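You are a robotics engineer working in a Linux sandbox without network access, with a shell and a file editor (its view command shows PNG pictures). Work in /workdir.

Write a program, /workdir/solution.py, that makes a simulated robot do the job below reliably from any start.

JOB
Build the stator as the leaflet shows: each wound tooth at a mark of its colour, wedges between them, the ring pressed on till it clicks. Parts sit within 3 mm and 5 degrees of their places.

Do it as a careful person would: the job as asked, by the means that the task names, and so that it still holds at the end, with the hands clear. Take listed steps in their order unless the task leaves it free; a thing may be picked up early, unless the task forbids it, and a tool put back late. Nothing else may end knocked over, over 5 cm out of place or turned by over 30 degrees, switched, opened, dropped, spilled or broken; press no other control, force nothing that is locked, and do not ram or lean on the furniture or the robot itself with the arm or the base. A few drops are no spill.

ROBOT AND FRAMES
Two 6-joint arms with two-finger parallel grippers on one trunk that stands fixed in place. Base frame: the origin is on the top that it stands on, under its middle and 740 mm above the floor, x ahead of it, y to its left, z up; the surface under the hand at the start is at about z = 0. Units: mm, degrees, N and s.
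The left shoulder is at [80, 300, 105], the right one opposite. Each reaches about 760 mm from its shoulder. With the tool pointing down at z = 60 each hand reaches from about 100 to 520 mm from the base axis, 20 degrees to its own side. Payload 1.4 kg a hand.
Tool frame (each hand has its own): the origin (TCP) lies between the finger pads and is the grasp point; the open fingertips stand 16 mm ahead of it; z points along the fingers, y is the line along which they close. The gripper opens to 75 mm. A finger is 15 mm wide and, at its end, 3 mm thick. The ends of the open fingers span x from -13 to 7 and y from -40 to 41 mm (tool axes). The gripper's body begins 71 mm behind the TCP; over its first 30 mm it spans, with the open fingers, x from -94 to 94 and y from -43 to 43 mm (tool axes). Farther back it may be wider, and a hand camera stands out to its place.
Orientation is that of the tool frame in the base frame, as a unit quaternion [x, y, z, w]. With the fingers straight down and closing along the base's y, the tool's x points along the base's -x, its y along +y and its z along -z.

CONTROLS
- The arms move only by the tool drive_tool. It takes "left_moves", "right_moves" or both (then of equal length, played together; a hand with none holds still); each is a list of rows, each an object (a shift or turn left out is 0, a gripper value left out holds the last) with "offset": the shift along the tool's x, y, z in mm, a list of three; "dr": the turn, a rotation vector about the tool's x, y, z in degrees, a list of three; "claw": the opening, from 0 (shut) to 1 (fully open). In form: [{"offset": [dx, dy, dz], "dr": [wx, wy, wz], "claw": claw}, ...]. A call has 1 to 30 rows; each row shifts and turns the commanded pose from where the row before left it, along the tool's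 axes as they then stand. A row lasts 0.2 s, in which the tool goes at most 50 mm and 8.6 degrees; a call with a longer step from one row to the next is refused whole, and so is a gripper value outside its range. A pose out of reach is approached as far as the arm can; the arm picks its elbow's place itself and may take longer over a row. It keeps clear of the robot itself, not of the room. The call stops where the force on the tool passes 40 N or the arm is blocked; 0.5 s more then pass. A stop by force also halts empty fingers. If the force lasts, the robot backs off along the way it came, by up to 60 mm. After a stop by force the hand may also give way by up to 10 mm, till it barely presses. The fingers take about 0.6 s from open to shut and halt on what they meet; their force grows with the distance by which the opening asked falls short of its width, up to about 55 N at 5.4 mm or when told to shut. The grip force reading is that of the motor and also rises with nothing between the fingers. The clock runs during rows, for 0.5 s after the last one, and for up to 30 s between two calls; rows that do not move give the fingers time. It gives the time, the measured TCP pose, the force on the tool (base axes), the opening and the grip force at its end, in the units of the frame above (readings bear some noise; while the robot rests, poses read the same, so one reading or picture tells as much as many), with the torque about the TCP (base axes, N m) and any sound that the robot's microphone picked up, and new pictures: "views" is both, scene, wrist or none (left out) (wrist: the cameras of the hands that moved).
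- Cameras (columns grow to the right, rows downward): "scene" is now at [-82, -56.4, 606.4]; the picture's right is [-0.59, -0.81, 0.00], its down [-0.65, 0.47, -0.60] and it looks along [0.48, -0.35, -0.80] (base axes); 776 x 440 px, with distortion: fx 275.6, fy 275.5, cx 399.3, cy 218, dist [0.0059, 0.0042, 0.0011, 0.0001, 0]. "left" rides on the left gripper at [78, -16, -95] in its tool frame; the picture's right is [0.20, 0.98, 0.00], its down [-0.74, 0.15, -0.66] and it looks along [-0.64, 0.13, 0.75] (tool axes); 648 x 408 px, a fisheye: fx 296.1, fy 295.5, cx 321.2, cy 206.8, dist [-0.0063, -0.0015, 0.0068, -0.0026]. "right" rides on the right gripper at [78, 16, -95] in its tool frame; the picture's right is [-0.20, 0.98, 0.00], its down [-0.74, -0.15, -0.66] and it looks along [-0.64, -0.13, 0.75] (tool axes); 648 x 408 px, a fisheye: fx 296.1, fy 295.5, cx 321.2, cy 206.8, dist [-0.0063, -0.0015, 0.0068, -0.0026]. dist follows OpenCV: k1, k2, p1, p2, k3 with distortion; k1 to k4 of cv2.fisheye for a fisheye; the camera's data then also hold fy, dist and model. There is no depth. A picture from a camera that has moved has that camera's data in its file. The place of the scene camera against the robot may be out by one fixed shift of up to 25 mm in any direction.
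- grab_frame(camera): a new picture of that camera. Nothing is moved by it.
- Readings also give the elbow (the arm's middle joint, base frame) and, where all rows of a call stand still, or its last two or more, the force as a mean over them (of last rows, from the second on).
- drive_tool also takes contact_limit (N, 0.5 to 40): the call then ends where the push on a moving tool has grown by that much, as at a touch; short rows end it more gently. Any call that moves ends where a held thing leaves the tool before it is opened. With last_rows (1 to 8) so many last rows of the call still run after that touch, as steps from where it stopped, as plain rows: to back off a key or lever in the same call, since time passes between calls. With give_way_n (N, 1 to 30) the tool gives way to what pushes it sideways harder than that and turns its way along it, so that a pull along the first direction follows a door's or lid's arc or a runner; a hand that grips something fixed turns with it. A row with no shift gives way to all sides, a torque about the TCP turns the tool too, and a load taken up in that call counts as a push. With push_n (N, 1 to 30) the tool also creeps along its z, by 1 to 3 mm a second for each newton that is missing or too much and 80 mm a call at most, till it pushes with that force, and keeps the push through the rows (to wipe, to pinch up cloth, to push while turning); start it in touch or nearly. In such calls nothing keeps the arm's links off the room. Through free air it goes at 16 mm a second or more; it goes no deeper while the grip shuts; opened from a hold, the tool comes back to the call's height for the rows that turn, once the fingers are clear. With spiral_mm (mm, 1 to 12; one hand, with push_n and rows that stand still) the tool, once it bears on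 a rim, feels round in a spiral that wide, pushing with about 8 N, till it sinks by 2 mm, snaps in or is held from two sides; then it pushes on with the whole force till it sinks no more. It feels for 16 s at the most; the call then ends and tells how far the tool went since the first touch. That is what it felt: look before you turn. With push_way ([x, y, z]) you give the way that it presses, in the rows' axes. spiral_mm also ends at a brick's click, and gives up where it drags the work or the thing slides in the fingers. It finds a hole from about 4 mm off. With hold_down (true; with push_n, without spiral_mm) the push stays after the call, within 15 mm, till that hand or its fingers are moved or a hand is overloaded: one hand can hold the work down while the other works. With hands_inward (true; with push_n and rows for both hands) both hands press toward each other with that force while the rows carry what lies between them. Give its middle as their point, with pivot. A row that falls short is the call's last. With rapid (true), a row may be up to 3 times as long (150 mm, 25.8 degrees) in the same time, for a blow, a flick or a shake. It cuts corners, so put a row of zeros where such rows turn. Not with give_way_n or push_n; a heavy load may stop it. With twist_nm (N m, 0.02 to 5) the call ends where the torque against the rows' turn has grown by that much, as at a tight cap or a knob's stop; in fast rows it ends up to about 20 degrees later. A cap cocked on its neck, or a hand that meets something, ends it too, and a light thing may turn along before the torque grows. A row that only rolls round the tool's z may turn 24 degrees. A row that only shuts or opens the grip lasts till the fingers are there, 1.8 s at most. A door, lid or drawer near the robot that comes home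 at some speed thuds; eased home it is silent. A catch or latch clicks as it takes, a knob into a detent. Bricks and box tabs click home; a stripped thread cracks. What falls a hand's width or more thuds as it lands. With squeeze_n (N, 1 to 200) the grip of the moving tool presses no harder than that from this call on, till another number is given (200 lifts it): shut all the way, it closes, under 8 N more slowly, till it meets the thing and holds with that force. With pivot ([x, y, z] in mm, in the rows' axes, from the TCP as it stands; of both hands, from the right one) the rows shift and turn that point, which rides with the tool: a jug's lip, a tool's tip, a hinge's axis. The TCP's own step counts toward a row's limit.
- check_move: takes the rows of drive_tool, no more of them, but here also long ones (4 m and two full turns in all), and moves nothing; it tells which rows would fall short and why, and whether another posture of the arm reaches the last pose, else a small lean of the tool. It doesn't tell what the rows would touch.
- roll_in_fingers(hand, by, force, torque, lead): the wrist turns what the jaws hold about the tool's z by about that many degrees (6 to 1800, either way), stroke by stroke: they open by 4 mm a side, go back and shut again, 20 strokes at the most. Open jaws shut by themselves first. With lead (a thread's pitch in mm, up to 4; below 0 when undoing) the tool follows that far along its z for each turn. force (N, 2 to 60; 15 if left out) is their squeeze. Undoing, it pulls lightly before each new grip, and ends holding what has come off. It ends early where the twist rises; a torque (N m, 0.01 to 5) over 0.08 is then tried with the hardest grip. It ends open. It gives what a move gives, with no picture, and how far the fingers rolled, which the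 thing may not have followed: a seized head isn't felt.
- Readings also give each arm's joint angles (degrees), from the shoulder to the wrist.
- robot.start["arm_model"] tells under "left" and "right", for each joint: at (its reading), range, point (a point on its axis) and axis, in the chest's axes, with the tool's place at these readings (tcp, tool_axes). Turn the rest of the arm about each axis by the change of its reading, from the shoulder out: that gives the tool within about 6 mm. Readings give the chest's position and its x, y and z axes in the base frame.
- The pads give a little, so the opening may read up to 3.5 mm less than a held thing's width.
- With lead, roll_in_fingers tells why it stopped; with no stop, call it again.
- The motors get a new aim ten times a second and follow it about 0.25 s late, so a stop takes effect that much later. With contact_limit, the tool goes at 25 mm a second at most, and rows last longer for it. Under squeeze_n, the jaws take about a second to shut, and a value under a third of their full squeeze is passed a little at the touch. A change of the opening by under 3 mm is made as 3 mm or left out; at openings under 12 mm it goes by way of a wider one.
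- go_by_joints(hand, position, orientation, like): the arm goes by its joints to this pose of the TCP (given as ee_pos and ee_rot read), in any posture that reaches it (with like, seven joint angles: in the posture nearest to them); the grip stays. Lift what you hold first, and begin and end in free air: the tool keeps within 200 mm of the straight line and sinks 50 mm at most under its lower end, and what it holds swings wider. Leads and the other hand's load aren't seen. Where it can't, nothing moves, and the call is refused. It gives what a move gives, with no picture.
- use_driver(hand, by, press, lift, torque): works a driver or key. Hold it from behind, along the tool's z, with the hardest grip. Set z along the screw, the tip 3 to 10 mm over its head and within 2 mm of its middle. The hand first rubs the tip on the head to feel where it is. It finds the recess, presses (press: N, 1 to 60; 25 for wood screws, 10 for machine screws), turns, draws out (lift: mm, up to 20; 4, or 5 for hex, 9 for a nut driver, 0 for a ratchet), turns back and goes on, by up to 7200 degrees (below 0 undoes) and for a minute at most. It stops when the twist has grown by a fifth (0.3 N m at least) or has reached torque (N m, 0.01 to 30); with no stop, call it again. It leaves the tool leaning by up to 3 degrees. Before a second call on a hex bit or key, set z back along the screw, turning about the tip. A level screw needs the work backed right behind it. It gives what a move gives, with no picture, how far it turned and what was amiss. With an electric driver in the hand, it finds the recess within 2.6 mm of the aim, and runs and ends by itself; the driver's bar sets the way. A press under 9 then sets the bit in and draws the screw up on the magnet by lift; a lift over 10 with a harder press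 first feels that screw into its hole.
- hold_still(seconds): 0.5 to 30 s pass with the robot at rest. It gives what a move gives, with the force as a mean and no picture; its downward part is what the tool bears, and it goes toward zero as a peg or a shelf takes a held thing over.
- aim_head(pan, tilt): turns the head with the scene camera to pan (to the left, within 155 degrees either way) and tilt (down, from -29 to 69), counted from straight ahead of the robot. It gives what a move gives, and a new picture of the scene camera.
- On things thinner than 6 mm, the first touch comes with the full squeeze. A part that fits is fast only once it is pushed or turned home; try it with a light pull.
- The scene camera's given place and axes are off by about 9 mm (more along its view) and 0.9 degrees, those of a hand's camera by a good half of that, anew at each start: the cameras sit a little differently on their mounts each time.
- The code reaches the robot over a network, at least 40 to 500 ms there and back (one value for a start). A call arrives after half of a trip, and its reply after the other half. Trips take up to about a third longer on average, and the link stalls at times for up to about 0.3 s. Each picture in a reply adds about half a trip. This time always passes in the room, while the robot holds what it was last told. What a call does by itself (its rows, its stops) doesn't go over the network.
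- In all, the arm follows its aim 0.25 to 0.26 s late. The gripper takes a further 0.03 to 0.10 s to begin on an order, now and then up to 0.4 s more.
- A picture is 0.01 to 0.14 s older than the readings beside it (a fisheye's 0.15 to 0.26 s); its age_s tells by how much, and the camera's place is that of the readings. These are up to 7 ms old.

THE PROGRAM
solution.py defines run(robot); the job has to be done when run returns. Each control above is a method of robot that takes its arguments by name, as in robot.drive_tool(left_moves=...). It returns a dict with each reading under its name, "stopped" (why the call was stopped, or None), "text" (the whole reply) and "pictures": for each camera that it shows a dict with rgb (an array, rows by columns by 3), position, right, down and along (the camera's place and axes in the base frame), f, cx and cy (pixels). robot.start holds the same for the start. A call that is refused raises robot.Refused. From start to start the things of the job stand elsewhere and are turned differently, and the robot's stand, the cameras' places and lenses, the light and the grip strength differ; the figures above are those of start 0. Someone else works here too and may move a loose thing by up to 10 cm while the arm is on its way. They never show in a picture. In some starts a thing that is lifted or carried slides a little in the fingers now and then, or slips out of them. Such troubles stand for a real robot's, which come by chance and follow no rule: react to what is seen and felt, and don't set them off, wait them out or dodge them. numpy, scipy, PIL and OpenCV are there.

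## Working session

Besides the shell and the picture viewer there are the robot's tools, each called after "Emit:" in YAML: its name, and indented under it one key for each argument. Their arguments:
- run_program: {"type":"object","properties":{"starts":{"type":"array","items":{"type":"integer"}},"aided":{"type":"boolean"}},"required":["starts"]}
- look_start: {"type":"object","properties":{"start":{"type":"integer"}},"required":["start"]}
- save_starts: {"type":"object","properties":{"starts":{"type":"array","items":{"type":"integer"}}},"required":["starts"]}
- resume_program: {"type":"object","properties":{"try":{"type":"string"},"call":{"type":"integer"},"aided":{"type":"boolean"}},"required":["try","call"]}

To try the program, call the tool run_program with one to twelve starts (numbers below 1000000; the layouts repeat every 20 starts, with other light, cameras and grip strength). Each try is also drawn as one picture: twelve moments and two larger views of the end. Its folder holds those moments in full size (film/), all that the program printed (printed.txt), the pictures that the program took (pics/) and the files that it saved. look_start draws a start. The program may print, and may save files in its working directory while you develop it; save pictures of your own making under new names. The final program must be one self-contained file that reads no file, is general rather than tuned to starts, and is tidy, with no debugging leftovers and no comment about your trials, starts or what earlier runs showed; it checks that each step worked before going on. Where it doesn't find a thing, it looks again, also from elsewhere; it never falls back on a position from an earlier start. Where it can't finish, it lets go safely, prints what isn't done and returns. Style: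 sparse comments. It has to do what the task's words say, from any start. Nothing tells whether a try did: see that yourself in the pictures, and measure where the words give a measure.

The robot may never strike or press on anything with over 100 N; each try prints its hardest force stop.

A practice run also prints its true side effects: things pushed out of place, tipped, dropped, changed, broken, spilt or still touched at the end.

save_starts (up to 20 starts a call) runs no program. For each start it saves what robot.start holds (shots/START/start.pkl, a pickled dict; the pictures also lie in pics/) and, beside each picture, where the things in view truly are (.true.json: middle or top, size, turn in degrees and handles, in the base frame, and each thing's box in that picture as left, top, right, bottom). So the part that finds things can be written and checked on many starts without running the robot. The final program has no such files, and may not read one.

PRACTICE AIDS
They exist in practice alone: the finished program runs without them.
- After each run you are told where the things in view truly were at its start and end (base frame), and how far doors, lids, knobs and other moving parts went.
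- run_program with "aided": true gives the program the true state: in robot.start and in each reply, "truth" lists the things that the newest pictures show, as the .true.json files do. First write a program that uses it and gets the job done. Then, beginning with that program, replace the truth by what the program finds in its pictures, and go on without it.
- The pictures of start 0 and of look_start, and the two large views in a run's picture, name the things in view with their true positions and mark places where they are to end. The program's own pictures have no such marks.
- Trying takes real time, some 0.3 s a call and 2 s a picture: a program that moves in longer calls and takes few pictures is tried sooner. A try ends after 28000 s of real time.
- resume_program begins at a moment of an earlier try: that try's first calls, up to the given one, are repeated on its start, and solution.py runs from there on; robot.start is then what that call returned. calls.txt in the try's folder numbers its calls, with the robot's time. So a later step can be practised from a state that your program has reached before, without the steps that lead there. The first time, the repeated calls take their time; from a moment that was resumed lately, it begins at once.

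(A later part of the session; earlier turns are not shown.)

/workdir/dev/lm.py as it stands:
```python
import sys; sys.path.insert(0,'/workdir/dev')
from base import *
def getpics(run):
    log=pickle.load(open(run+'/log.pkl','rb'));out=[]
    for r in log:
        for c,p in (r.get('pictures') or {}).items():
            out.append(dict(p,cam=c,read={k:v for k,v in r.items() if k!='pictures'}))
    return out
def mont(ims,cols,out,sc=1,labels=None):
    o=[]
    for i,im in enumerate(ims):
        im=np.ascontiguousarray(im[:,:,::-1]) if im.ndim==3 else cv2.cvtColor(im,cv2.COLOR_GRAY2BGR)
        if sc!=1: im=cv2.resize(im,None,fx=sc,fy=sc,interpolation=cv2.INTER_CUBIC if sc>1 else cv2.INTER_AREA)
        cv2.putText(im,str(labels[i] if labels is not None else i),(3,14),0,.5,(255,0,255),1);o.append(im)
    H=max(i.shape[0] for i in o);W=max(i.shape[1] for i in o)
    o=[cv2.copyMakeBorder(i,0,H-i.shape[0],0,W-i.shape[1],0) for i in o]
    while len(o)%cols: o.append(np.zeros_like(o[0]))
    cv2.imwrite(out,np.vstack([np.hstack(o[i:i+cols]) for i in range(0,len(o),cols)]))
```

```bash
cd /workdir; cat src/d_arm.py src/e_find.py src/f_plan.py
```

```text
# ---------------------------------------------------------------- arms

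PLAY = np.array([0.27, 0.68, 0.5, 0.42, 0.42, 0.38])  # how far friction makes each joint trail its command
PARKED = np.array([0, -25, 60, 85, 0, 0.0])
CLEAR = 97  # nothing on the table stands higher


def tool_pose(reply, hand):
    M = shift(*reply[hand + '_ee_pos'])
    M[:3, :3] = Rotation.from_quat(reply[hand + '_ee_rot']).as_matrix()
    return M


def still(count):
    return [{'offset': [0, 0, 0]} for _ in range(count)]


def hand_points(opening):
    """Points on the fingers and the gripper's body, in the tool frame."""
    points = []
    for z in (16, 11, 5, -2, -11, -19, -27, -36, -45, -58):
        back, inner, outer = (np.interp(-z, (-16, 10.8, 45, 71), values)
                              for values in ((-8.5, -31.8, -63.1, -87), (0, 0.7, 3.1, 5), (2.8, 7.7, 21.7, 24)))
        ys = [side * (opening / 2 + y) for side in (-1, 1) for y in (inner, outer)]
        points.append(box(np.linspace(back, 3.6, 5), ys, [z]))
    return np.vstack(points + [box(np.linspace(-94, 94, 11), np.linspace(-43, 43, 5), (-71, -101))])


class Arm:
    """Moves one hand in true coordinates: the joints' readings plus their estimated offsets."""

    def __init__(self, robot, hand):
        self.robot, self.hand, self.base = robot, hand, BASE[hand]
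        self.offsets, self.lag = np.zeros(6), np.zeros(6)
        self.mount = inv(tool_pose(robot.start, hand)) @ camera_pose(robot.start['pictures'][hand])
        self.read(robot.start)
        self.home, self.parked = self.q[0], False
        self.held = self.hold = None  # the part in the fingers, and its pose in the tool frame

    def read(self, reply):
        self.reply, self.q = reply, inverse(self.hand, tool_pose(reply, self.hand))
        self.width = reply[self.hand + '_width']

    @property
    def pose(self):
        return self.pose_at(self.q)

    def pose_at(self, q):
        return forward(self.hand, q + self.offsets)

    def solve(self, M):
        """The joint readings that put the tool at M, or None."""
        q = inverse(self.hand, M) - self.offsets
        return q if (LOWEST < q).all() and (q < HIGHEST).all() else None

    def leaning(self, M, most=45, pivot=None):
        """M, leant outward about the pivot as little as brings it in reach, or None."""
        if self.solve(M) is not None:
            return M
        wrist = (M @ inv(WRIST_TO_TOOL))[:3, 3] - self.base
        frame = shift(*(M[:3, 3] if pivot is None else pivot)) @ turn('z', bearing(wrist))
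        outward = np.clip((230 - np.hypot(*wrist[:2])) / 20, 0, 3)  # near the base, leaning alone gains no height

        def leant(angle):
            return frame @ shift(outward * angle) @ turn('y', -angle) @ inv(frame) @ M

        for angle in (*range(4, most, 4), most):
            if self.solve(leant(angle)) is not None:
                for step in (2, 1, 0.5, 0.25):
                    if angle > step and self.solve(leant(angle - step)) is not None:
                        angle -= step
                return leant(angle)
        return None

    def joints(self, M, pivot=None):
        M = self.leaning(M, pivot=pivot)
        if M is None:
            raise Trouble('a pose is out of reach')
        return self.solve(M)

    def lowest(self, M, load=None):
        """The lowest point of the fingers and their load, with the tool at M."""
        if load is None:
            load = apply(self.hold, self.held.kind.shape.corners) if self.held else np.zeros((0, 3))
        points = apply(M, np.vstack([hand_points(self.width), load]))
        return points[points[:, 2].argmin()]

    def line(self, start, end, pivot=None):
        """Joint readings along a straight line; pivot is in the tool frame."""
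        change = to_vector(inv(start) @ end)
        n = int(np.linalg.norm(change[:3]) / 20) + 1
        poses = [start @ from_vector(change * (k + 1) / n) for k in range(n)]
        return [self.joints(M, None if pivot is None else apply(M, pivot)) for M in poses]

    def climb(self, M, load=None):
        """The way up from M to where the hand clears everything, and away from the arm's own base."""
        low = self.lowest(M, load)
        path = self.line(M, shift(z=CLEAR - low[2]) @ M, apply(inv(M), low)) if low[2] < CLEAR - 8 else []
        top = self.pose_at(path[-1]) if path else M
        out = (top[:3, 3] - self.base) * [1, 1, 0]
        if np.linalg.norm(out) < 190:
            path.append(self.joints(shift(*unit(out) * 210 - out) @ top))
        return path

    def route(self, M):
        """Up, across and down to M."""
        down = [*self.climb(M)[::-1], self.joints(M)]
        if self.parked:
            return [np.r_[down[0][0], PARKED[1:]], *down]
        up = [self.q, *self.climb(self.pose)]
        if abs(up[-1][0] - down[0][0]) > 30:  # an arc would swing wide
            middle = self.pose_at((up[-1] + down[0]) / 2)
            out = (self.pose_at(up[-1])[:2, 3] + self.pose_at(down[0])[:2, 3]) / 2 - self.base[:2]
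            middle[:2, 3] = self.base[:2] + unit(out) * max(np.linalg.norm(out), 240)
            if self.leaning(middle) is not None:
                up.append(self.joints(middle))
        return up[1:] + down

    def rows(self, path, speed=45, swing=8.3):
        """Rows along a path of joint readings, each led by the play of the joints that move."""
        rows, q, lag, way = [], self.q, self.lag, np.zeros(6)
        for goal in path:
            moving = np.abs(goal - q) > 0.03
            start, way = q + lag, np.where(moving, np.sign(goal - q), way)
            q, lag = goal, np.where(moving, PLAY * way, lag)
            for n in itertools.count(1):
                poses = [forward(self.hand, start + (q + lag - start) * k / n) for k in range(n + 1)]
                steps = np.array([to_vector(inv(A) @ B) for A, B in zip(poses, poses[1:])])
                if (np.linalg.norm(steps.reshape(n, 2, 3), axis=2) < [speed, swing]).all():
                    break
            rows += [{'offset': step[:3].tolist(), 'dr': step[3:].tolist()} for step in steps]
        return rows, q + lag, way

    def possible(self, path):
        """Whether the robot's own body leaves the path free."""
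        reply = self.robot.check_move(**{self.hand + '_moves': self.rows(path, 250, 60)[0][:30]})
        self.text = reply['text']
        return 'fall short' not in reply['text']

    def drive(self, rows, **options):
        self.read(self.robot.drive_tool(**{self.hand + '_moves': rows}, **options))
        return not self.reply['stopped'] and 'out of reach' not in self.reply['text']

    def move(self, path, opening=None, speed=45, **options):
        rows, aim, way = self.rows(path, speed)
        if opening is not None:
            rows[0]['claw'] = opening / 75
        before, self.parked = path[-2] if len(path) > 1 else self.q, False
        done = all(self.drive(rows[k:k + 30], **options) for k in range(0, len(rows), 30))
        followed = way * (self.q - before) > 0.05
        self.lag = np.where(followed, PLAY * way, np.clip(aim - self.q, -PLAY, PLAY)) if done else np.zeros(6)
        return done

    def travel(self, M, opening=None):
        for _ in range(2):
            if self.move(self.route(M), opening):
                return
        raise Trouble('the way is blocked')

    def slide(self, M, speed=25, pivot=None, **options):
        return self.move(self.line(self.pose, M, pivot), speed=speed, **options)

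    def settle(self, M, point=(0, 0, 0), within=1.0, height=3.0):
        """Works against the joints' friction until a point of the tool is where it would be at M."""
        for _ in range(6):
            miss = apply(M, point) - apply(self.pose, point)
            twist = np.linalg.norm(to_vector(inv(self.pose) @ M)[3:])
            if np.hypot(*miss[:2]) > 3 or abs(miss[2]) > height or twist > 1.2:
                q = self.joints(M, apply(M, point))
                self.move([np.where(np.abs(q - self.q) > 0.15, q, self.q)])
            elif np.hypot(*miss[:2]) > within:  # yaw and elbow stick least
                axes = np.eye(6)[[0, 2]]
                J = np.array([apply(self.pose_at(self.q + axis), point) - apply(self.pose, point) for axis in axes])
                self.move([self.q + 0.8 * np.linalg.solve(J[:, :2].T, miss[:2]) @ axes])
            else:
                return

    def rise(self):
        path = self.climb(self.pose)
        if path:
            self.move(path)

    def park(self, yaw=0):
        if not self.parked or abs(self.q[0] - self.home - yaw) > 5:
            self.rise()
            self.move([np.r_[self.q[0], PARKED[1:]], np.r_[self.home + yaw, PARKED[1:]]])
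            self.parked = True

    def grip(self, opening, **options):
        self.drive([{'offset': [0, 0, 0], 'claw': min(1.0, opening / 75)}], **options)

    def look(self):
        picture = self.robot.grab_frame(camera=self.hand)['pictures'][self.hand]
        return View(picture, self.pose @ self.mount, [(fingers_shape(self.width), inv(self.mount))])

    def learn_mount(self):
        """Finds the fingers in the hand's own pictures."""
        sights = []
        for opening in (15, 41, 75):
            self.grip(opening)
            picture = self.robot.grab_frame(camera=self.hand)['pictures'][self.hand]
            sights.append((View(picture, np.eye(4)), fingers_shape(self.width, DARK)))
        fit = Fit(sights, inv(self.mount), (5, 5, 5, 0.4, 0.4, 0.4), reaches=(16, 12, 8, 5, 3, 2))
        if fit.score > 0.3:
            self.mount = inv(fit.pose)
        return fit.score > 0.3


class Frame:
    """A running estimate of both arms' joint offsets and of the housing's place."""

    def __init__(self, arms, housing):
        self.arms = arms
        self.state = np.r_[np.zeros(12), housing[:2, 3], bearing(housing[:, 0])]
        self.covariance = np.diag(np.square([1.5] * 12 + [15, 15, 1.5]))

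    def housing(self, state=None):
        x, y, yaw = (self.state if state is None else state)[12:]
        return shift(x, y) @ turn('z', yaw)

    def learn(self, arm, view, fit):
        seen, first = arm.mount @ inv(view.camera) @ fit.pose, 6 * self.arms.index(arm)

        def error(state):
            return to_vector(inv(self.housing(state)) @ forward(arm.hand, arm.q + state[first:first + 6]) @ seen)

        miss = error(self.state)
        J = np.stack([error(self.state + d / 100) - miss for d in np.eye(15)], 1) * 100
        noise = 9 * np.linalg.inv(fit.information) + np.diag(np.square([1.5] * 3 + [0.3] * 3))
        gain = self.covariance @ J.T @ np.linalg.inv(J @ self.covariance @ J.T + noise)
        self.state = self.state - gain @ miss
        self.covariance = self.covariance - gain @ J @ self.covariance
        for k, each in enumerate(self.arms):
            each.offsets = self.state[6 * k:6 * k + 6]


# ---------------------------------------------------------------- finding things

CELL = 3.0
GROUND = np.dstack(np.meshgrid(np.arange(-150, 850, CELL), np.arange(-850, 850, CELL), indexing='ij'))


def match(view, shape, guesses, radius, others=()):
    """Slides each guess over the table to where the shape explains the picture best. Best first."""
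    to_camera = inv(view.camera)
    centre = apply(to_camera @ guesses[0], shape.middle)
    distance, right = np.linalg.norm(centre), unit(np.cross([0, 1, 0], centre))
    step = max(shape.radius / 26, 0.7 * distance / view.lens['f'])
    n, slack = int(1.1 * shape.radius / step) + 2, int(radius / step)
    grid = np.arange(-n - slack, n + slack + 1)[:, None] * step
    rays = unit(centre + (grid * right)[None] + (grid * np.cross(unit(centre), right))[:, None])
    uv = view.project(rays)
    seen = view.inside(uv, 0) & (cast(rays.reshape(-1, 3), view.bodies(others))[0] > distance).reshape(uv.shape[:2])
    maps = {material: sample(image, uv) for material, image in view.maps.items()}
    maps[STEEL] = 0.4 - sum(maps[material] for material in (*COLOURS, COPPER))
    evidence = {m: np.float32(seen * (maps[m] - 0.6 * maps[MAT] - 0.2)) for m in set(shape.materials)}
    window = rays[slack:slack + 2 * n + 1, slack:slack + 2 * n + 1].reshape(-1, 3)
    results = []
    for guess in guesses:
        labels = cast(window, [(shape, to_camera @ guess)])[1].reshape(2 * n + 1, -1)
        score = sum(cv2.matchTemplate(evidence[m], np.float32(labels == m), cv2.TM_CCORR) for m in evidence)
        i, j = np.unravel_index(score.argmax(), score.shape)
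        ray, middle = view.camera[:3, :3] @ rays[i + n, j + n], apply(guess, shape.middle)
        spot = view.camera[:3, 3] + ray * (middle[2] - view.camera[2, 3]) / ray[2]
        results.append((score[i, j], score[i, j] / (labels != NONE).sum(), shift(*spot - middle) @ guess))
    return [result[1:] for result in sorted(results, key=lambda result: -result[0])]


def turned(spot, rest, step, span):
    return [shift(*spot[:2]) @ turn('z', yaw) @ rest for yaw in range(0, span, step)]


def peaks(image, least, gap):
    image = image.copy()
    while image.max() > least:
        spot = GROUND[np.unravel_index(image.argmax(), image.shape)]
        yield spot
        image[np.linalg.norm(GROUND - spot, axis=2) < gap] = 0


def blur(image, size):
    return cv2.GaussianBlur(image, (0, 0), size / CELL)


def find_housing(view, others=()):
    """By the pattern of its coloured marks."""
    layers = []
    for radius, z in ((82, RIM), (94, 8.8)):
        maps = [cv2.dilate(view.overhead(GROUND, z, view.maps[colour]), np.ones((3, 3))) for colour in COLOURS]
        layers.append((radius, [np.pad(2 * blur(m, 3) - blur(m, 14) * 2, 40) for m in maps]))
    best = -np.inf, None
    for yaw in range(0, 120, 3):
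        score = np.zeros(GROUND.shape[:2], np.float32)
        for (radius, maps), k in itertools.product(layers, range(9)):
            i, j = np.round(40 + arc(radius / CELL, [yaw + 40 * k], [0])[0, :2]).astype(int)
            score += maps[k % 3][i:i + score.shape[0], j:j + score.shape[1]]
        if score.max() > best[0]:
            best = score.max(), shift(*GROUND[np.unravel_index(score.argmax(), score.shape)]) @ turn('z', yaw)
    return Fit([(view, HOUSING)], best[1], (20, 20, 20, 3, 3, 5), others, (10, 6, 4, 3, 2))


def find_mat(view):
    """The part of the ground that the mat covers, as a mask."""
    seen = cv2.morphologyEx(np.uint8(view.overhead(GROUND, 0, view.maps[MAT]) > 0.5), cv2.MORPH_OPEN, np.ones((7, 7)))
    _, labels, sizes, _ = cv2.connectedComponentsWithStats(seen)
    largest = np.uint8(labels == 1 + sizes[1:, cv2.CC_STAT_AREA].argmax())
    return cv2.fillConvexPoly(np.zeros(seen.shape, np.uint8), cv2.convexHull(cv2.findNonZero(largest)), 1) > 0


def locate(view, kind, spot, radius, others, rests=None):
    """The likeliest pose of a loose part near a spot, and how well it explains the picture."""
    sharp = view.lens['model'] == 'fisheye'
    best = -1, None
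    for rest in kind.rests if rests is None else rests:
        guesses = match(view, kind.shape, turned(spot, rest, 15, kind.span), radius, others)
        if guesses[0][0] < best[0] - 0.1 or guesses[0][0] < 0.08:
            continue
        opposite = [g for g in guesses if g[1][:3, 0] @ guesses[0][1][:3, 0] < 0]
        for _, guess in guesses[:1] + opposite[:1]:
            level = np.abs(guess[2, :3])
            spread = np.r_[np.where(level > 0.8, 4, 10), np.where(level > 0.8, 12, 2)]
            fit = Fit([(view, kind.shape)], guess, spread * (1 if sharp else 0.5), others, (8, 5, 3, 2) if sharp else (3, 2))
            worth = match(view, kind.shape, [fit.pose], 0, others)[0][0] * (0.6 + 0.5 * fit.score)
            if worth > best[0]:
                best = worth, fit.pose
        if best[0] > 0.33:
            break
    return best


def find_loose(view, kinds, region, others):
    """Loose teeth or wedges in a region of the ground."""
    found = []
    for kind in kinds:
        image = blur(view.overhead(GROUND, kind.sight, view.maps[kind.shape.keys[0]]), 10) * region
        for spot in itertools.islice(peaks(image, 0.08, 45), 7):
            found.append((*locate(view, kind, spot, 30, others), kind))
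    parts = []
    for worth, M, kind in sorted(found, key=lambda each: -each[0]):
        if worth > 0.16:
            part = Part(kind, M)
            if all(np.linalg.norm(part.middle - other.middle) > 28 for other in parts):
                parts.append(part)
                part.worth = worth
    return parts


def rack_shape(pockets):
    return Shape([(RACK.corners, WOOD)] + [(apply(pocket, WEDGE.corners), CREAM) for pocket in pockets], (WOOD, CREAM))


def find_rack(view, pockets, region, others):
    kind = Kind('rack', rack_shape(pockets), [], [np.eye(4)])
    wood = blur(view.overhead(GROUND, 25, view.maps[WOOD]) * region, 30) * (blur(np.float32(region), 40) > 0.7)
    spots = itertools.islice(peaks(wood, 0.15, 120), 3)
    worth, M = max([locate(view, kind, spot, 40, others) for spot in spots] + [(0, None)], key=lambda each: each[0])
    return M if worth > 0.2 else None


def find_ring(view, region, others):
    distance = np.hypot(*np.meshgrid(*[np.arange(-36, 37) * CELL] * 2))

    def share(material, inner, outer):
        kernel = np.float32((distance > inner) & (distance < outer))
        return cv2.filter2D(view.overhead(GROUND, 10, view.maps[material]), -1, kernel / kernel.sum())

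    for spot in itertools.islice(peaks(share(DARK, 75, 88) * share(MAT, 40, 66) * region, 0.15, 100), 2):
        worth, M = locate(view, RINGS, spot, 20, others)
        if worth > 0.25:
            return Part(RINGS, M)
    return None


# ---------------------------------------------------------------- planning

PAD = shift(3, 0, -10)  # from the middle of the pads to the TCP
POLE = np.array([-10.0, 0])


class Seat:
    """A place in the housing's frame."""

    def __init__(self, kind, pose):
        self.kind, self.pose, self.filled = kind, pose, False


class Pick:
    """One way to take a part; hold is the part's pose in the tool frame once the fingers have squared it."""

    def __init__(self, cost, arm, tool, hold, opening, width):
        self.cost, self.arm, self.tool, self.hold, self.opening, self.width = cost, arm, tool, hold, opening, width


def room(points, obstacles):
    return min([15] + [shape.distance(apply(inv(M), points)) for shape, M in obstacles])


def crowding(arm, M):
    """How far the gripper reaches into the space round the arm's base or the camera's pole."""
    points = apply(M, hand_points(50))[:, :2]
    return max(0, 62 - np.linalg.norm(points - arm.base[:2], axis=1).min(), 25 - np.linalg.norm(points - POLE, axis=1).min())


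def strain(q):
    return max(0, abs(q[5]) - 104) / 2


def picks(arms, part, obstacles, plain=False):
    """Ways to take a part, cheapest first."""
    upright = abs(part.pose[2, 2]) > 0.9
    swings = (0,) if plain else (0, 10, -10, 20, -20, 30, -30) if upright else (50, -50, 56, -56, 62, -62, 90, -90)
    skews = (0, 5, -5) if plain else (0, 5, -5, 10, -10, 15, -15, 20, -20)
    near = [(shape, M) for shape, M in obstacles if apart(M, part.pose) < shape.radius + part.kind.shape.radius + 170]
    found = []
    for twin, (frame, width, cost), flip, swing in itertools.product(part.kind.twins, part.kind.grips, (0, 180), swings):
        pads = part.pose @ twin @ frame @ turn('z', flip) @ turn('y', swing) @ DOWN
        if pads[2, 2] > -0.7:
            continue
        points = hand_points(width + 15)
        pads = shift(z=max(0, 1.5 - apply(pads @ PAD, points[:40])[:, 2].min())) @ pads
        for arm in arms:
            for skew in skews:
                tool = pads @ turn('x', skew) @ PAD
                q = arm.solve(tool)
                if q is None or crowding(arm, tool) > 8 or apply(tool, points[-110:])[:, 2].min() < 8:
                    continue
                gap = min(room(apply(tool @ shift(z=-back), points), near) for back in (0, 20, 40))
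                if gap > -5:
                    total = (cost + (abs(swing) / 5 if upright else 0) + abs(skew) / 3 + skew ** 2 / 25 + strain(q)
                             + max(0, 5 - gap) ** 2 / 3 + crowding(arm, tool))
                    found.append(Pick(total, arm, tool, inv(pads @ PAD) @ part.pose, width + 15, width))
                    if gap > 5 and crowding(arm, tool @ shift(z=-30)) == 0:
                        break
    return sorted(found, key=lambda pick: pick.cost)


def placing(arm, kind, hold, place):
    """The cheapest way to bring a held part into a place in the housing: its cost and the hold to go by."""
    best = np.inf, None
    for twin in kind.twins:
        goal = shift(z=kind.mouth - apply(place, kind.nose)[2]) @ place
        tool = goal @ inv(hold @ twin)
        leant = arm.leaning(tool, 14, apply(goal, kind.nose)) if tool[2, 2] < -0.5 else None
        if leant is not None:
            lean = tilt(leant @ inv(tool))
            cost = lean / 2 + max(0, lean - 4) ** 2 / 1.5 + strain(arm.solve(leant)) + crowding(arm, leant)
            if cost < best[0]:
                best = cost, hold @ twin
    return best
```

```bash
cd /workdir; cat src/g_job.py; cat dev/dbg.py dev/res.py dev/x_ring.py dev/t.py dev/u.py dev/build.py
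```

```text
# ---------------------------------------------------------------- the job

class Job:
    def __init__(self, robot):
        self.robot, self.arms = robot, [Arm(robot, 'left'), Arm(robot, 'right')]
        self.frame, self.rack, self.free, self.known = None, None, None, []
        self.loose, self.pockets = [], list(POCKETS)
        self.steps = [[Seat(kind, turn('z', 40 * k) @ shift(58.2, 0, 8)) for k in range(first, 9, 3)]
                      for first, kind in enumerate(TEETH)]
        self.steps.append([Seat(WEDGES, turn('z', 20 + 40 * k) @ shift(57.2, 0, 8)) for k in range(9)])
        self.steps.append([Seat(RINGS, shift(z=54))])

    # ------------------------------------------------------------ what is where

    @property
    def housing(self):
        return self.frame.housing()

    def stator(self, housing=None, skip=None):
        housing = self.housing if housing is None else housing
        return [(seat.kind.shape, housing @ seat.pose) for step in self.steps for seat in step
                if seat.filled and seat is not skip]

    def bodies(self, skip=None):
        rack = [] if self.rack is None else [(RACK, self.rack)]
        return ([(HOUSING, self.housing)] + self.stator() + rack
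                + [(part.kind.shape, part.pose) for part in self.loose if part is not skip])

    def move_rack(self, M):
        self.rack = M
        for part in self.loose:
            if part.pocket is not None:
                part.pose = M @ part.pocket

    def scene(self):
        picture = self.robot.grab_frame(camera='scene')['pictures']['scene']
        return View(picture, camera_pose(picture))

    def prepare(self):
        for arm in self.arms:
            arm.learn_mount()
            arm.park()
        fit = find_housing(self.scene())
        if fit.score < 0.3:
            raise Trouble('the housing is not in sight')
        self.frame = Frame(self.arms, fit.pose)
        self.acquaint(min(self.arms, key=lambda arm: np.linalg.norm(arm.base - fit.pose[:3, 3])))

    def viewpoint(self, arm, point, roll=0, distance=130):
        """A pose from which the hand's camera sees a point."""
        point = np.array(point, float)
        for back in range(distance, 500, 30):
            M = shift(*point) @ turn('z', bearing(point - arm.base) + roll) @ DOWN @ shift(z=-back)
            M = arm.leaning(M, 60, point)
            if M is not None and M[2, 3] > CLEAR + 35 and not crowding(arm, M):
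                return M
        raise Trouble('a place is out of sight')

    def acquaint(self, arm):
        """Learns an arm's joint offsets from how it sees the housing."""
        self.known.append(arm)
        self.use(arm)
        for roll in (-70, 0, 70):
            arm.travel(self.viewpoint(arm, apply(self.housing, (0, 0, 40)), roll, 150), 75)
            view = arm.look()
            fit = find_housing(view, self.stator())
            if fit.score > 0.4:
                self.frame.learn(arm, view, fit)

    def use(self, arm):
        for other in self.arms:
            if other is not arm:
                other.park()
        if arm not in self.known:
            self.acquaint(arm)
        return arm

    def survey(self):
        for arm in self.arms:
            arm.park()
        view = self.scene()
        fit = find_housing(view, self.stator())
        if fit.score > 0.25:
            view.camera = shift(*self.housing[:3, 3] - fit.pose[:3, 3]) @ view.camera
        region = find_mat(view) & (np.linalg.norm(GROUND - self.housing[:2, 3], axis=2) > 95)
        others = [(HOUSING, self.housing)] + self.stator()
        self.free = view.overhead(GROUND, 0, view.maps[MAT]) > 0.3
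        wanted = [step[0].kind for step in self.steps if not all(seat.filled for seat in step)]
        self.loose = find_loose(view, [kind for kind in TEETH if kind in wanted], region, others)
        self.loose += filter(None, [find_ring(view, region, others)])
        rack = find_rack(view, self.pockets, region, others)
        if rack is not None:
            if self.rack is not None and rack[:3, 0] @ self.rack[:3, 0] < 0:
                rack = rack @ turn('z', 180)
            self.loose += [Part(WEDGES, None, pocket) for pocket in self.pockets]
            self.move_rack(rack)

    def inspect(self, arm, part):
        """Brings a part's pose up to date from the hand's camera."""
        view = arm.look()
        if part.pocket is None:
            worth, M = locate(view, part.kind, part.middle, 35, self.bodies(part))
            note('inspect', view, part, worth, M)
            if worth < 0.2:
                self.loose.remove(part)
                raise Trouble(f'the {part.kind.name} is not where it was')
            part.pose = M
            for other in self.loose:
                if other is not part and other.kind in TEETH and apart(other.pose, M) < 120:
                    worth, there = locate(view, other.kind, other.middle, 30, self.bodies(other), other.kind.rests[:1])
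                    if worth > 0.25:
                        other.pose = there
            return
        others = [(HOUSING, self.housing)] + self.stator()
        shape = rack_shape(self.pockets)
        guess = match(view, shape, [self.rack @ turn('z', yaw) for yaw in (0, -6, 6)], 40, others)[0][1]
        fit = Fit([(view, shape)], guess, (10, 10, 4, 1, 1, 5), others)
        if fit.score < 0.35:
            raise Trouble('the rack is not where it was')
        self.move_rack(fit.pose)
        fits = [Fit([(view, WEDGE)], part.pose @ turn('z', yaw), (2, 2, 1, 1, 1, 3), self.bodies(part), (5, 3, 2))
                for yaw in (0, 180)]
        note('rack', view, part, fit, fits, shape)
        if fits[1].count > fits[0].count:
            part.pocket = part.pocket @ turn('z', 180)
        part.pose = max(fits, key=lambda each: each.count).pose

    # ------------------------------------------------------------ choosing

    def direct(self, part, seats, ways):
        """The cheapest pick for each seat, with its cost."""
        best = {seat: (np.inf, None) for seat in seats}
        for pick, seat in itertools.product(ways, seats):
            if pick.cost < best[seat][0]:
                cost = pick.cost + placing(pick.arm, part.kind, pick.hold, self.housing @ seat.pose)[0]
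                cost += 0 if not pick.arm.parked else 1
                if cost < best[seat][0]:
                    best[seat] = cost, pick
        return best

    def choose(self, seats):
        """The next part and its seat, such that the other parts find seats too."""
        parts = [part for part in self.loose if part.kind is seats[0].kind]
        if not parts:
            raise Trouble(f'no {seats[0].kind.name} in sight')
        costs = np.array([[min(cost, 40) for cost, _ in
                           self.direct(part, seats, picks(self.arms, part, self.bodies(part), True)).values()]
                          for part in parts])
        i, j = min(zip(*linear_sum_assignment(costs)), key=lambda pair: costs[pair])
        return parts[i], seats[j]

    def spots(self, part):
        """Free places on the mat to put a part down, those between the arms first."""
        gap = cv2.distanceTransform(np.uint8(cv2.medianBlur(np.uint8(self.free), 5)), cv2.DIST_L2, 5) * CELL
        for shape, M in self.bodies(part):
            distance = np.linalg.norm(GROUND - apply(M, shape.middle)[:2], axis=2)
            gap = np.minimum(gap, distance - 0.8 * shape.radius)
        reach = np.array([np.linalg.norm(GROUND - arm.base[:2], axis=2) for arm in self.arms])
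        merit = np.minimum(gap, 75) - np.maximum(reach.max(0) - 420, 0) / 12 + 100
        merit *= (gap > 0.8 * part.kind.shape.radius + 10) & (reach.min(0) > 190) & (reach.min(0) < 430)
        return list(itertools.islice(peaks(merit * (GROUND[..., 0] > 140), 1, 60), 12))

    def relay(self, part, seats, ways):
        """The cheapest way to put the part down so that it can be taken anew for a seat."""
        best = np.inf, None, None
        obstacles = self.bodies(part)
        for spot, yaw in itertools.product(self.spots(part), range(0, 360, 30)):
            there = Part(part.kind, shift(*spot) @ turn('z', yaw))
            for pick, twin in itertools.product(ways[:16], part.kind.twins[:2]):
                tool = there.pose @ inv(pick.hold @ twin)
                q = pick.arm.solve(tool) if tool[2, 2] < -0.5 and pick.cost + 14 < best[0] else None
                if q is None or crowding(pick.arm, tool):
                    continue
                points = apply(tool, hand_points(pick.opening))
                if points[:, 2].min() < 5 or room(points, obstacles) < 8:
                    continue
                then = min(cost for cost, _ in self.direct(there, seats, picks(self.arms, there, obstacles, True)).values())
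                if pick.cost + strain(q) + 14 + then < best[0]:
                    best = pick.cost + strain(q) + 14 + then, pick, there.pose
                break
            if best[0] < ways[0].cost + 18:
                break
        return best

    def plan(self, part, seat, seats, arm=None):
        """A pick, by that arm if it can, and where it leads: a seat, or a pose on the table."""
        ways = picks([arm], part, self.bodies(part)) if arm else []
        if not ways or ways[0].cost > 25:
            ways = picks(self.arms, part, self.bodies(part))
        while ways:
            options = self.direct(part, seats, ways)
            goal = min(seats, key=lambda each: options[each][0] + (0 if each is seat else 8))
            cost, pick = options[goal]
            if cost > ways[0].cost + 16 and part.kind is not WEDGES:
                cost, pick, goal = min((cost, pick, goal), self.relay(part, seats, ways), key=lambda each: each[0])
            if pick is None:
                break
            if self.feasible(part, pick):
                return pick, goal
            ways.remove(pick)
        raise Trouble(f'no way to bring a {part.kind.name} to its place')

    def feasible(self, part, pick):
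        arm = pick.arm
        try:
            ready = self.ready(pick)
            down, up = arm.line(ready, pick.tool), arm.climb(pick.tool, apply(pick.hold, part.kind.shape.corners))
            path = arm.route(ready) + down + up
        except Trouble:
            return False
        if min(np.linalg.norm(pick.tool[:2, 3] - spot[:2]) for spot in (POLE, *BASE.values())) > 230:
            return True
        ok = self.use(arm).possible(arm.route(ready) + down + up)
        note('check', ok, pick.cost, arm.solve(pick.tool), len(path) - len(up), arm.text[:150])
        return ok

    # ------------------------------------------------------------ handling

    @staticmethod
    def ready(pick):
        back = (CLEAR - 5 - apply(pick.tool, (0, 0, 16))[2]) / -pick.tool[2, 2]
        return pick.arm.pose_at(pick.arm.joints(pick.tool @ shift(z=-back), apply(pick.tool, (0, 0, 16 - back))))

    def take(self, part, seat, seats):
        arm = None
        for looks in range(6):
            pick, goal = self.plan(part, seat, seats, arm)
            arm, ready = pick.arm, self.ready(pick)
            note('plan', part, pick, goal, self)
            change = to_vector(inv(arm.pose) @ ready)
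            if looks and np.linalg.norm(change[:3]) < 12 and np.linalg.norm(change[3:]) < 12:
                break
            self.use(arm).travel(ready, min(pick.opening, 75))
            self.inspect(arm, part)
        else:
            raise Trouble(f'the {part.kind.name} cannot be made out')
        over = pick.tool @ shift(z=-(part.kind.shape.corners @ part.pose[2, :3]).max() - part.pose[2, 3] + pick.tool[2, 3] - 24)
        over = arm.pose_at(arm.joints(over, apply(over, (0, 0, 16))))
        arm.slide(over, opening=min(pick.opening, 75))
        arm.settle(over, (0, 0, 16), 2.0, 5)
        arm.slide(pick.tool, 15)
        arm.settle(pick.tool, (0, 0, 10), 2.0, 2.5)
        arm.grip(0)
        note('grip', arm, pick)
        if abs(arm.width - pick.width) > 5:
            arm.grip(pick.opening)
            raise Trouble(f'the {part.kind.name} was not gripped')
        self.loose.remove(part)
        self.pockets = [each.pocket for each in self.loose if each.pocket is not None] if part.pocket is not None else self.pockets
        arm.held, arm.hold = part, pick.hold
        arm.rise()
        return arm, goal

    def sight(self, arm):
        """Measures the held part and the housing in one picture; returns the housing's pose as the arm sees it."""
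        view, shape = arm.look(), arm.held.kind.shape
        others = [(HOUSING, self.housing)] + self.stator()
        held = Fit([(view, shape)], arm.pose @ arm.hold, (3, 3, 4, 3, 3, 3), others)
        housing = Fit([(view, HOUSING)], self.housing, (5, 5, 5, 0.7, 0.7, 0.7), self.stator() + [(shape, held.pose)])
        note('sight', view, arm, held, housing, self)
        if held.score < 0.3:
            raise Trouble(f'the {arm.held.kind.name} has slipped')
        arm.hold = inv(arm.pose) @ held.pose
        return housing.pose if housing.score > 0.4 else self.housing

    def insert(self, arm, seat):
        kind = seat.kind
        arm.hold = placing(arm, kind, arm.hold, self.housing @ seat.pose)[1]

        def aim(housing, height, inward=0.0):
            """The tool's pose with the part's nose at that height."""
            goal = housing @ seat.pose @ shift(-inward, 0, height - apply(seat.pose, kind.nose)[2])
            return arm.pose_at(arm.joints(goal @ inv(arm.hold), apply(goal, kind.nose)))

        def nose():
            return apply(arm.hold, kind.nose)

        def depth(housing):
            return kind.mouth - apply(inv(housing) @ arm.pose, nose())[2]

        top, out = CLEAR - 4 + kind.nose[2], -16 if kind is WEDGES else 0.5
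        arm.travel(aim(self.housing, top, out))
        housing = self.sight(arm)
        for _ in range(3):
            if kind is not WEDGES:
                arm.settle(aim(housing, top - 6, 1.5), nose(), 1.5, 5)
            arm.slide(aim(housing, kind.mouth + 8, out), 15, nose())
            arm.settle(aim(housing, kind.mouth + 7, out), nose(), 1.5)
            housing = self.sight(arm)
            spare = apply(inv(arm.hold), hand_points(arm.width))[:, 2].min() - kind.nose[2]
            if kind is WEDGES:
                arm.settle(aim(housing, kind.mouth + 7, out), nose(), 1.2, 4)
                arm.slide(aim(housing, 66.5, out), 8, nose())
                note('down', depth(housing), spare, arm, housing, seat)
                arm.settle(aim(housing, 66.5, out), nose(), 3, 1.5)
                arm.slide(aim(housing, 66.5, 1), 6, nose())
                note('down', depth(housing), spare, arm, housing, seat)
                arm.slide(aim(housing, 54, 0), 6, nose())
                note('down', depth(housing), spare, arm, housing, seat)
                if depth(housing) > 17:
                    arm.slide(aim(housing, kind.mouth + 2 - spare), 10, nose())
                    note('down', depth(housing), spare, arm, housing, seat)
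                    break
            else:
                arm.settle(aim(housing, kind.mouth + 7), nose(), 0.8, 4)
                arm.slide(aim(housing, max(kind.mouth + 2 - spare, apply(seat.pose, kind.nose)[2])), 6, nose())
                note('down', depth(housing), spare, arm, housing, seat)
                if depth(housing) < 7:
                    arm.drive(still(3), push_n=8, spiral_mm=4, push_way=(-arm.pose[2, :3]).tolist())
                    arm.lag = np.zeros(6)
                    note('spiral', depth(housing), spare, arm, housing, seat)
                if depth(housing) > 7:
                    break
            arm.slide(aim(housing, top), 15, nose())
        else:
            raise Trouble(f'the {kind.name} does not go in')
        self.release(arm, 9)
        seat.filled = True
        self.confirm(arm, seat)

    def release(self, arm, wider):
        arm.grip(arm.width + wider)
        arm.held = None
        arm.slide(arm.pose @ shift(z=-25), pivot=(0, 0, 16))
        arm.rise()

    def confirm(self, arm, seat):
        view = arm.look()
        housing = Fit([(view, HOUSING)], self.housing, (5, 5, 5, 0.7, 0.7, 0.7), self.stator())
        others = [(HOUSING, housing.pose)] + self.stator(housing.pose, seat)
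        fits = [Fit([(view, seat.kind.shape)], housing.pose @ shift(z=up) @ seat.pose, (1.5, 1.5, 5, 1.5, 1.5, 3), others, (5, 3, 2))
                for up in (0, 8, 16, 24)]
        note('confirm', view, housing, fits, seat, self)
        if housing.score > 0.5:
            self.frame.learn(arm, view, housing)

    def put_down(self, arm, M):
        part = arm.held
        arm.hold = min((arm.hold @ twin for twin in part.kind.twins[:2]), key=lambda hold: (M @ inv(hold))[2, 2])
        arm.travel(arm.pose_at(arm.joints(shift(z=40) @ M @ inv(arm.hold))))
        self.sight(arm)
        arm.slide(shift(z=6) @ M @ inv(arm.hold), 15)
        arm.slide(shift(z=-5) @ M @ inv(arm.hold), 5)
        part.pose = arm.pose @ arm.hold
        part.pose = shift(*part.pose[:2, 3]) @ turn('z', bearing(part.pose[:, 0]))
        self.loose.append(part)
        self.release(arm, 16)

    def fill(self, step):
        for _ in range(3 * len(step) + 4):
            seats = [seat for seat in step if not seat.filled]
            if not seats:
                return
            try:
                part, seat = self.choose(seats)
                arm, goal = self.take(part, seat, seats)
                if isinstance(goal, Seat):
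                    self.insert(arm, goal)
                else:
                    self.put_down(arm, goal)
            except Trouble as trouble:
                print(trouble)
                if any(arm.held for arm in self.arms):
                    raise
                self.survey()
        raise Trouble(f'not every {step[0].kind.name} is in place')

    def build(self):
        self.prepare()
        self.survey()
        note('survey', self)
        for step in self.steps[:4]:
            self.fill(step)


def run(robot):
    job = Job(robot)
    try:
        job.build()
    except Trouble as trouble:
        print('Not done:', trouble)
    for arm in job.arms:
        arm.park()
import pickle as _pk, time as _tm
np.set_printoptions(precision=1,suppress=True,linewidth=200)
class Tap:
    def __init__(s,robot):
        s._r=robot;s.start=robot.start;s.n=0;s.truth=robot.start.get('truth');s.Refused=robot.Refused
    def __getattr__(s,name):
        f=getattr(s._r,name)
        def g(**k):
            s.n+=1;r=f(**k)
            if r.get('pictures') and 'truth' in r: s.truth=r['truth']
            extra=[l for l in r['text'].split('\n') if not l.startswith(('left_','right_','time_s','chest','head pan','left joints','right joints','truth')) and l.strip()]
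            if extra and name in('drive_tool','hold_still'): print('   #%d'%s.n,' | '.join(extra)[:300])
            return r
        return g
_K=[0]
def keep(name,view,**data):
    _K[0]+=1;lens={k:v for k,v in view.lens.items()}
    _pk.dump(dict(lens=lens,camera=view.camera,**data),open('v%03d_%s.pkl'%(_K[0],name),'wb'))
def paint(view,bodies,others=(),sc=2):
    im=cv2.resize((255*(view.rgb/255.)**.75).astype(np.uint8),None,fx=sc,fy=sc,interpolation=cv2.INTER_CUBIC)
    for k,(sh,M) in enumerate(bodies):
        P,uv,n,w=view.edges(sh,M,list(others)+[b for j,b in enumerate(bodies) if j!=k],2)
        if not len(P): continue
        u=view.pixels(apply(M,P));e=((u-uv)*n).sum(1)
        for a,ww,ee in zip(u,w,e): cv2.circle(im,tuple(np.round((a+.5)*sc-.5).astype(int)),1,(0,255,255) if ww>.3 and abs(ee)<1 else (255,0,255),-1)
    return im
def snap(name,view,bodies,others=()):
    _K[0]+=1;cv2.imwrite('s%03d_%s.jpg'%(_K[0],name),paint(view,bodies,others)[:,:,::-1],[1,92])
def near(robot,M,word=''):
    L=[t for t in robot.truth or [] if word in t['name']]
    if not L: return None
    t=min(L,key=lambda t:np.linalg.norm(np.array(t['centre'][:2])-M[:2,3]));return t
ROB=[None];T0=_tm.time()
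def f1(v): return '['+' '.join('%.1f'%x for x in np.ravel(v))+']'
def note(tag,*a):
    rb=ROB[0];o=''
    if tag=='inspect':
        view,part,worth,M=a;o='%.2f'%worth
        if M is not None:
            o+=' %s yaw %.0f tilt %.0f moved %.0f'%(f1(M[:3,3]),bearing(M[:,0]),tilt(M),apart(M,part.pose));snap(tag,view,[(part.kind.shape,M)])
        else: snap(tag,view,[])
    elif tag=='rack':
        view,part,fit,fits,shape=a;o='%.2f %s wedge %s'%(fit.score,f1(to_vector(fit.pose)),' '.join('%.2f/%d'%(f.score,f.count) for f in fits));snap(tag,view,[(shape,fit.pose)]);keep(tag,view,rack=fit.pose,part=part.pose)
    elif tag=='plan':
        part,pick,goal,job=a;o='%s %s %s w%.0f cost %.1f roll %.0f tilt %.0f -> %s'%(part.kind.name,f1(part.middle[:2]),pick.arm.hand,pick.width,pick.cost,pick.arm.solve(pick.tool)[5],tilt(pick.tool@DOWN),'seat %.0f'%bearing(goal.pose[:,0]) if isinstance(goal,Seat) else 'table '+f1(goal[:2,3]))
        if o.split(']')[-1][:9]==_K[-1]: return
    elif tag=='grip':
        arm,pick=a;o='w %.1f off %s'%(arm.width,f1(to_vector(inv(pick.tool)@arm.pose)[:3]))
    elif tag=='sight':
        view,arm,held,housing,job=a;o='%.2f %.2f dhold %s dH %s'%(held.score,housing.score,f1(to_vector(inv(arm.pose@arm.hold)@held.pose)),f1(to_vector(inv(job.housing)@housing.pose)[:3]));snap(tag,view,[(arm.held.kind.shape,held.pose),(HOUSING,housing.pose)],job.stator(housing.pose))
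        if arm.held.kind not in TEETH: keep(tag,view,held=held.pose,housing=housing.pose,tool=arm.pose,width=arm.width)
    elif tag in('down','spiral'):
        d,spare,arm,H,seat=a;e=inv(H@seat.pose)@arm.pose@arm.hold;o='depth %.1f of %.1f nose %s rot %s F %s'%(d,spare-2,f1((apply(e,seat.kind.nose)-seat.kind.nose)[:2]),f1(to_vector(e)[3:]),f1(arm.reply[arm.hand+'_ft_force']))
    elif tag=='confirm':
        view,H,fits,seat,job=a;b=max(fits,key=lambda f:f.score);o='%.2f %s at %s'%(H.score,' '.join('%.2f'%f.score for f in fits),f1(to_vector(inv(H.pose@seat.pose)@b.pose)));snap(tag,view,[(seat.kind.shape,b.pose),(HOUSING,H.pose)],job.stator(H.pose,seat));keep(tag,view,housing=H.pose,seat=seat.pose)
        save(job)
        t=near(rb,job.housing@seat.pose,seat.kind.name.split()[0])
        if t: o+=' TRUE z %s dyaw %.0f tilt %s'%(t['centre'][2],(t['yaw']-bearing((job.housing@seat.pose)[:,0])+180)%360-180,t['tilt'])
    elif tag=='survey':
        job,=a;o=' '.join('%s%s'%(p.kind.name[:3],f1(p.middle[:2])) for p in job.loose if p.pocket is None)+' rack %s'%(job.rack is not None and f1(job.rack[:2,3]))+' state '+f1(job.frame.state)
    else: o=' '.join(f1(x) if isinstance(x,np.ndarray) else '%.2f'%x if isinstance(x,float) else str(x) for x in a)
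    print('#%d s%d %.0fs %s %s'%(rb.n,_K[0],_tm.time()-T0,tag,o),flush=True)
def save(job):
    K=TEETH+[WEDGES,RINGS]
    _pk.dump(dict(state=job.frame.state,cov=job.frame.covariance,rack=job.rack,free=job.free,known=[a.hand for a in job.known],pockets=job.pockets,
      loose=[(K.index(p.kind),p.pose,p.pocket) for p in job.loose],filled=[[s.filled for s in st] for st in job.steps],
      arms=[(a.mount,a.home,a.parked,a.lag) for a in job.arms]),open('state_%d.pkl'%ROB[0].n,'wb'))
def restore(robot,path):
    K=TEETH+[WEDGES,RINGS];d=_pk.load(open(path,'rb'))
    st=dict(robot.start);pics={}
    for h in('left','right'): pics[h]=robot.grab_frame(camera=h)['pictures'][h]
    st['pictures']=pics;robot.start=st
    job=Job(robot);job.frame=Frame(job.arms,np.eye(4));job.frame.state,job.frame.covariance=d['state'],d['cov']
    for k,(a,v) in enumerate(zip(job.arms,d['arms'])): a.mount,a.home,a.parked,a.lag=v;a.offsets=d['state'][6*k:6*k+6]
    job.rack,job.free,job.pockets=d['rack'],d['free'],d['pockets'];job.known=[a for a in job.arms if a.hand in d['known']]
    job.loose=[Part(K[k],M,p) for k,M,p in d['loose']]
    for st,f in zip(job.steps,d['filled']):
        for s,x in zip(st,f): s.filled=x
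    return job
_run=run
def run(robot):
    ROB[0]=Tap(robot);_run(ROB[0])
def run(robot):
    ROB[0]=Tap(robot);job=restore(ROB[0],open('/workdir/dev/RES').read().strip())
    try:
        job.survey();note('survey',job)
        for step in job.steps[:4]: job.fill(step)
    except Trouble as t: print('Not done',t)
def run(robot):
    ROB[0]=Tap(robot);job=restore(ROB[0],open('/workdir/dev/RES').read().strip())
    arm=job.arms[1];H=job.housing;eye=job.arms[0]
    a,b=np.array([551.6,-135.3,2]),np.array([589,293,2.]);u=unit(b-a);n=np.array([u[1],-u[0],0]);up=n*.5+[0,0,.866];nn=n*.866-[0,0,.5]
    for along in (52,152):
      for dist,lean in ((75,50),(55,60),(65,40)):
        p=a+u*along+up*65
        d=n*np.sin(np.radians(lean))-[0,0,np.cos(np.radians(lean))]
        M=np.eye(4);M[:3,2]=d;M[:3,1]=u;M[:3,0]=np.cross(u,d);M[:3,3]=p-d*dist-M[:3,0]*35
        if arm.solve(M) is None or M[2,3]<112: print('skip',M[:3,3]);continue
        arm.travel(M,75);v=arm.look();keep('leaf',v);print([t['name'][:8] for t in ROB[0].truth])
    arm.park()
    M=shift(325,95,75)@turn('z',-80)@turn('y',-25)@DOWN
    eye.travel(eye.pose_at(eye.joints(M)),75)
    def look(tag):
        v=eye.look();keep('side',v,housing=H,tag=tag)
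    look('free');arm.grip(0)
    for ang in (-120,):
        def aim(H,z):
            Ms=[H@turn('z',ang)@shift(80,0,z)@turn('z',a)@DOWN@shift(2.5,0,-16) for a in (90,-90,0,45,-45)]
            Ms=[arm.leaning(M,30,apply(M,(0,0,16))) for M in Ms];return [M for M in Ms if M is not None and abs(arm.solve(M)[5])<100][0]
        arm.travel(aim(H,100));v=arm.look();f=Fit([(v,HOUSING)],H,(5,5,5,.7,.7,.7),job.stator()+[(RING,H@shift(z=57))]);G=f.pose
        arm.slide(aim(G,79),10);arm.settle(aim(G,78),(0,0,16),1.5,3);look((ang,0))
        for F in (4,12):
            arm.drive(still(8),push_n=F,push_way=(-arm.pose[2,:3]).tolist());arm.lag=np.zeros(6)
            print(ang,F,f1(apply(inv(G@turn('z',ang))@arm.pose,(-2.5,0,16))),f1(arm.reply['right_ft_force']));look((ang,F))
from u import *
R='/workdir/runs/024_start16/'
D=[pickle.load(open(n,'rb')) for n in sorted(glob.glob(R+'v*.pkl'))]
H0=D[0]['housing']
st=[(TEETH[k%3].shape,turn('z',40*k)@shift(58.2,0,8)) for k in range(9)]+[(WEDGE,turn('z',40*k+20)@shift(57,0,8)) for k in range(9)]
v=View(D[0]['lens'],D[0]['camera']);H=Fit([(v,HOUSING)],H0,(5,5,5,.7,.7,.7),[(s,H0@M) for s,M in st]+[(RING,H0@shift(z=57))]).pose
b=bearing((inv(H)@v.camera)[:3,3]);print('cam bearing',b,(inv(H)@v.camera)[:3,3])
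g0=cv2.cvtColor(D[0]['lens']['rgb'],cv2.COLOR_RGB2GRAY).astype(np.float32)
mask=np.zeros(g0.shape,np.uint8);mask[150:190,250:395]=1;mask[268:290,250:340]=1
A=np.arange(-20,35,10)+round(b)
print(A)
for d in D:
    g=cv2.cvtColor(d['lens']['rgb'],cv2.COLOR_RGB2GRAY).astype(np.float32)
    W=np.eye(2,3,dtype=np.float32);_,W=cv2.findTransformECC(g0,g,W,cv2.MOTION_EUCLIDEAN,(3,100,1e-5),mask,3)
    g=cv2.warpAffine(g,W,g.shape[::-1],flags=cv2.INTER_LINEAR+cv2.WARP_INVERSE_MAP)
    zs=np.arange(62,82,.1);o=[]
    for a in A:
        p=np.mean([sample(g,v.pixels(apply(H,arc(89,[a+e],zs)))[None])[0] for e in np.arange(-4,4.1,.5)],0)
        p=np.gradient(cv2.GaussianBlur(p[None],(0,0),5)[0]);o.append(zs[p.argmax()])
    print(d['tag'],np.array(o).round(1),W[:,2].round(1))
import sys,glob,pickle,json,time,os
sys.path.insert(0,'/workdir/dev')
from sol import *
from lm import mont
np.set_printoptions(precision=2,suppress=True,linewidth=200)
def shot(s): return pickle.load(open(f'/workdir/shots/{s}/start.pkl','rb'))
def last(k=1): return sorted(glob.glob('/workdir/runs/*'))[-k]
import sys,glob
parts=[open(f).read() for f in sorted(glob.glob('/workdir/src/[a-z]_*.py'))]
src=''.join(parts)
open('/workdir/dev/sol.py','w').write(src)
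for e in sys.argv[1:]: src+='\n\n'+open(f'/workdir/dev/{e}.py').read()
open('/workdir/solution.py','w').write(src)
compile(src,'solution.py','exec')
```

```bash
cd /workdir; export OMP_NUM_THREADS=1; ls runs/026_start16; cat runs/026_start16/printed.txt | cut -c1-200; cd dev; sed -i "s#024_start16#026_start16#; s#v\*.pkl#v*_side.pkl#" t.py; python t.py
cat > t2.py <<'E'
from u import *
R='/workdir/runs/026_start16/'
D=[pickle.load(open(n,'rb')) for n in sorted(glob.glob(R+'v*_leaf.pkl'))]
ims=[cv2.resize(d['lens']['rgb'],None,fx=1.5,fy=1.5,interpolation=cv2.INTER_CUBIC) for d in D[:4]]
im=np.vstack([np.hstack(ims[:2]),np.hstack(ims[2:4])]);cv2.imwrite('/workdir/a.png',im[:,:,::-1])
E
python t2.py
```

```text
calls.txt
film
film.png
pics
printed.txt
solution.py
v001_leaf.pkl
v002_leaf.pkl
v003_leaf.pkl
v004_leaf.pkl
v005_leaf.pkl
v006_side.pkl
v007_side.pkl
v008_side.pkl
v009_side.pkl
['red woun', 'yellow w', 'blue wou', 'red woun', 'yellow w', 'blue wou', 'red woun', 'yellow w', 'blue wou', 'cream sp', 'cream sp', 'cream sp', 'cream sp', 'cream sp', 'cream sp', 'cream sp']
['red woun', 'yellow w', 'blue wou', 'red woun', 'yellow w', 'blue wou', 'red woun', 'yellow w', 'blue wou', 'cream sp', 'cream sp', 'cream sp', 'cream sp', 'cream sp', 'cream sp', 'cream sp']
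['red woun', 'yellow w', 'blue wou', 'red woun', 'yellow w', 'blue wou', 'red woun', 'yellow w', 'blue wou', 'cream sp', 'cream sp', 'cream sp', 'cream sp', 'cream sp', 'cream sp', 'cream sp']
['red woun', 'yellow w', 'blue wou', 'red woun', 'yellow w', 'blue wou', 'red woun', 'yellow w', 'blue wou', 'cream sp', 'cream sp', 'cream sp', 'cream sp', 'cream sp', 'cream sp', 'cream sp']
['red woun', 'yellow w', 'blue wou', 'red woun', 'yellow w', 'blue wou', 'red woun', 'yellow w', 'blue wou', 'cream sp', 'cream sp', 'cream sp', 'cream sp', 'cream sp', 'cream sp', 'cream sp']
skip [582.3  14.6 130.6]
-120 4 [80.9 -0.1 71.7] [4.0 2.0 3.8]
-120 12 [81.0 0.2 71.5] [3.2 1.9 10.5]
cam bearing 45.601523566461935 [181.84 185.7  126.58]
[26 36 46 56 66 76]
free [80.9 81.1 81.1 69.8 69.9 70. ] [0. 0.]
(-120, 0) [70.1 81.2 81.2 70.2 70.2 70.3] [-0.   0.5]
(-120, 4) [70.1 81.2 81.2 70.3 70.4 70.4] [-0.   0.8]
(-120, 12) [80.7 81.2 81.2 70.2 70.3 70.3] [0.1 1.2]
```

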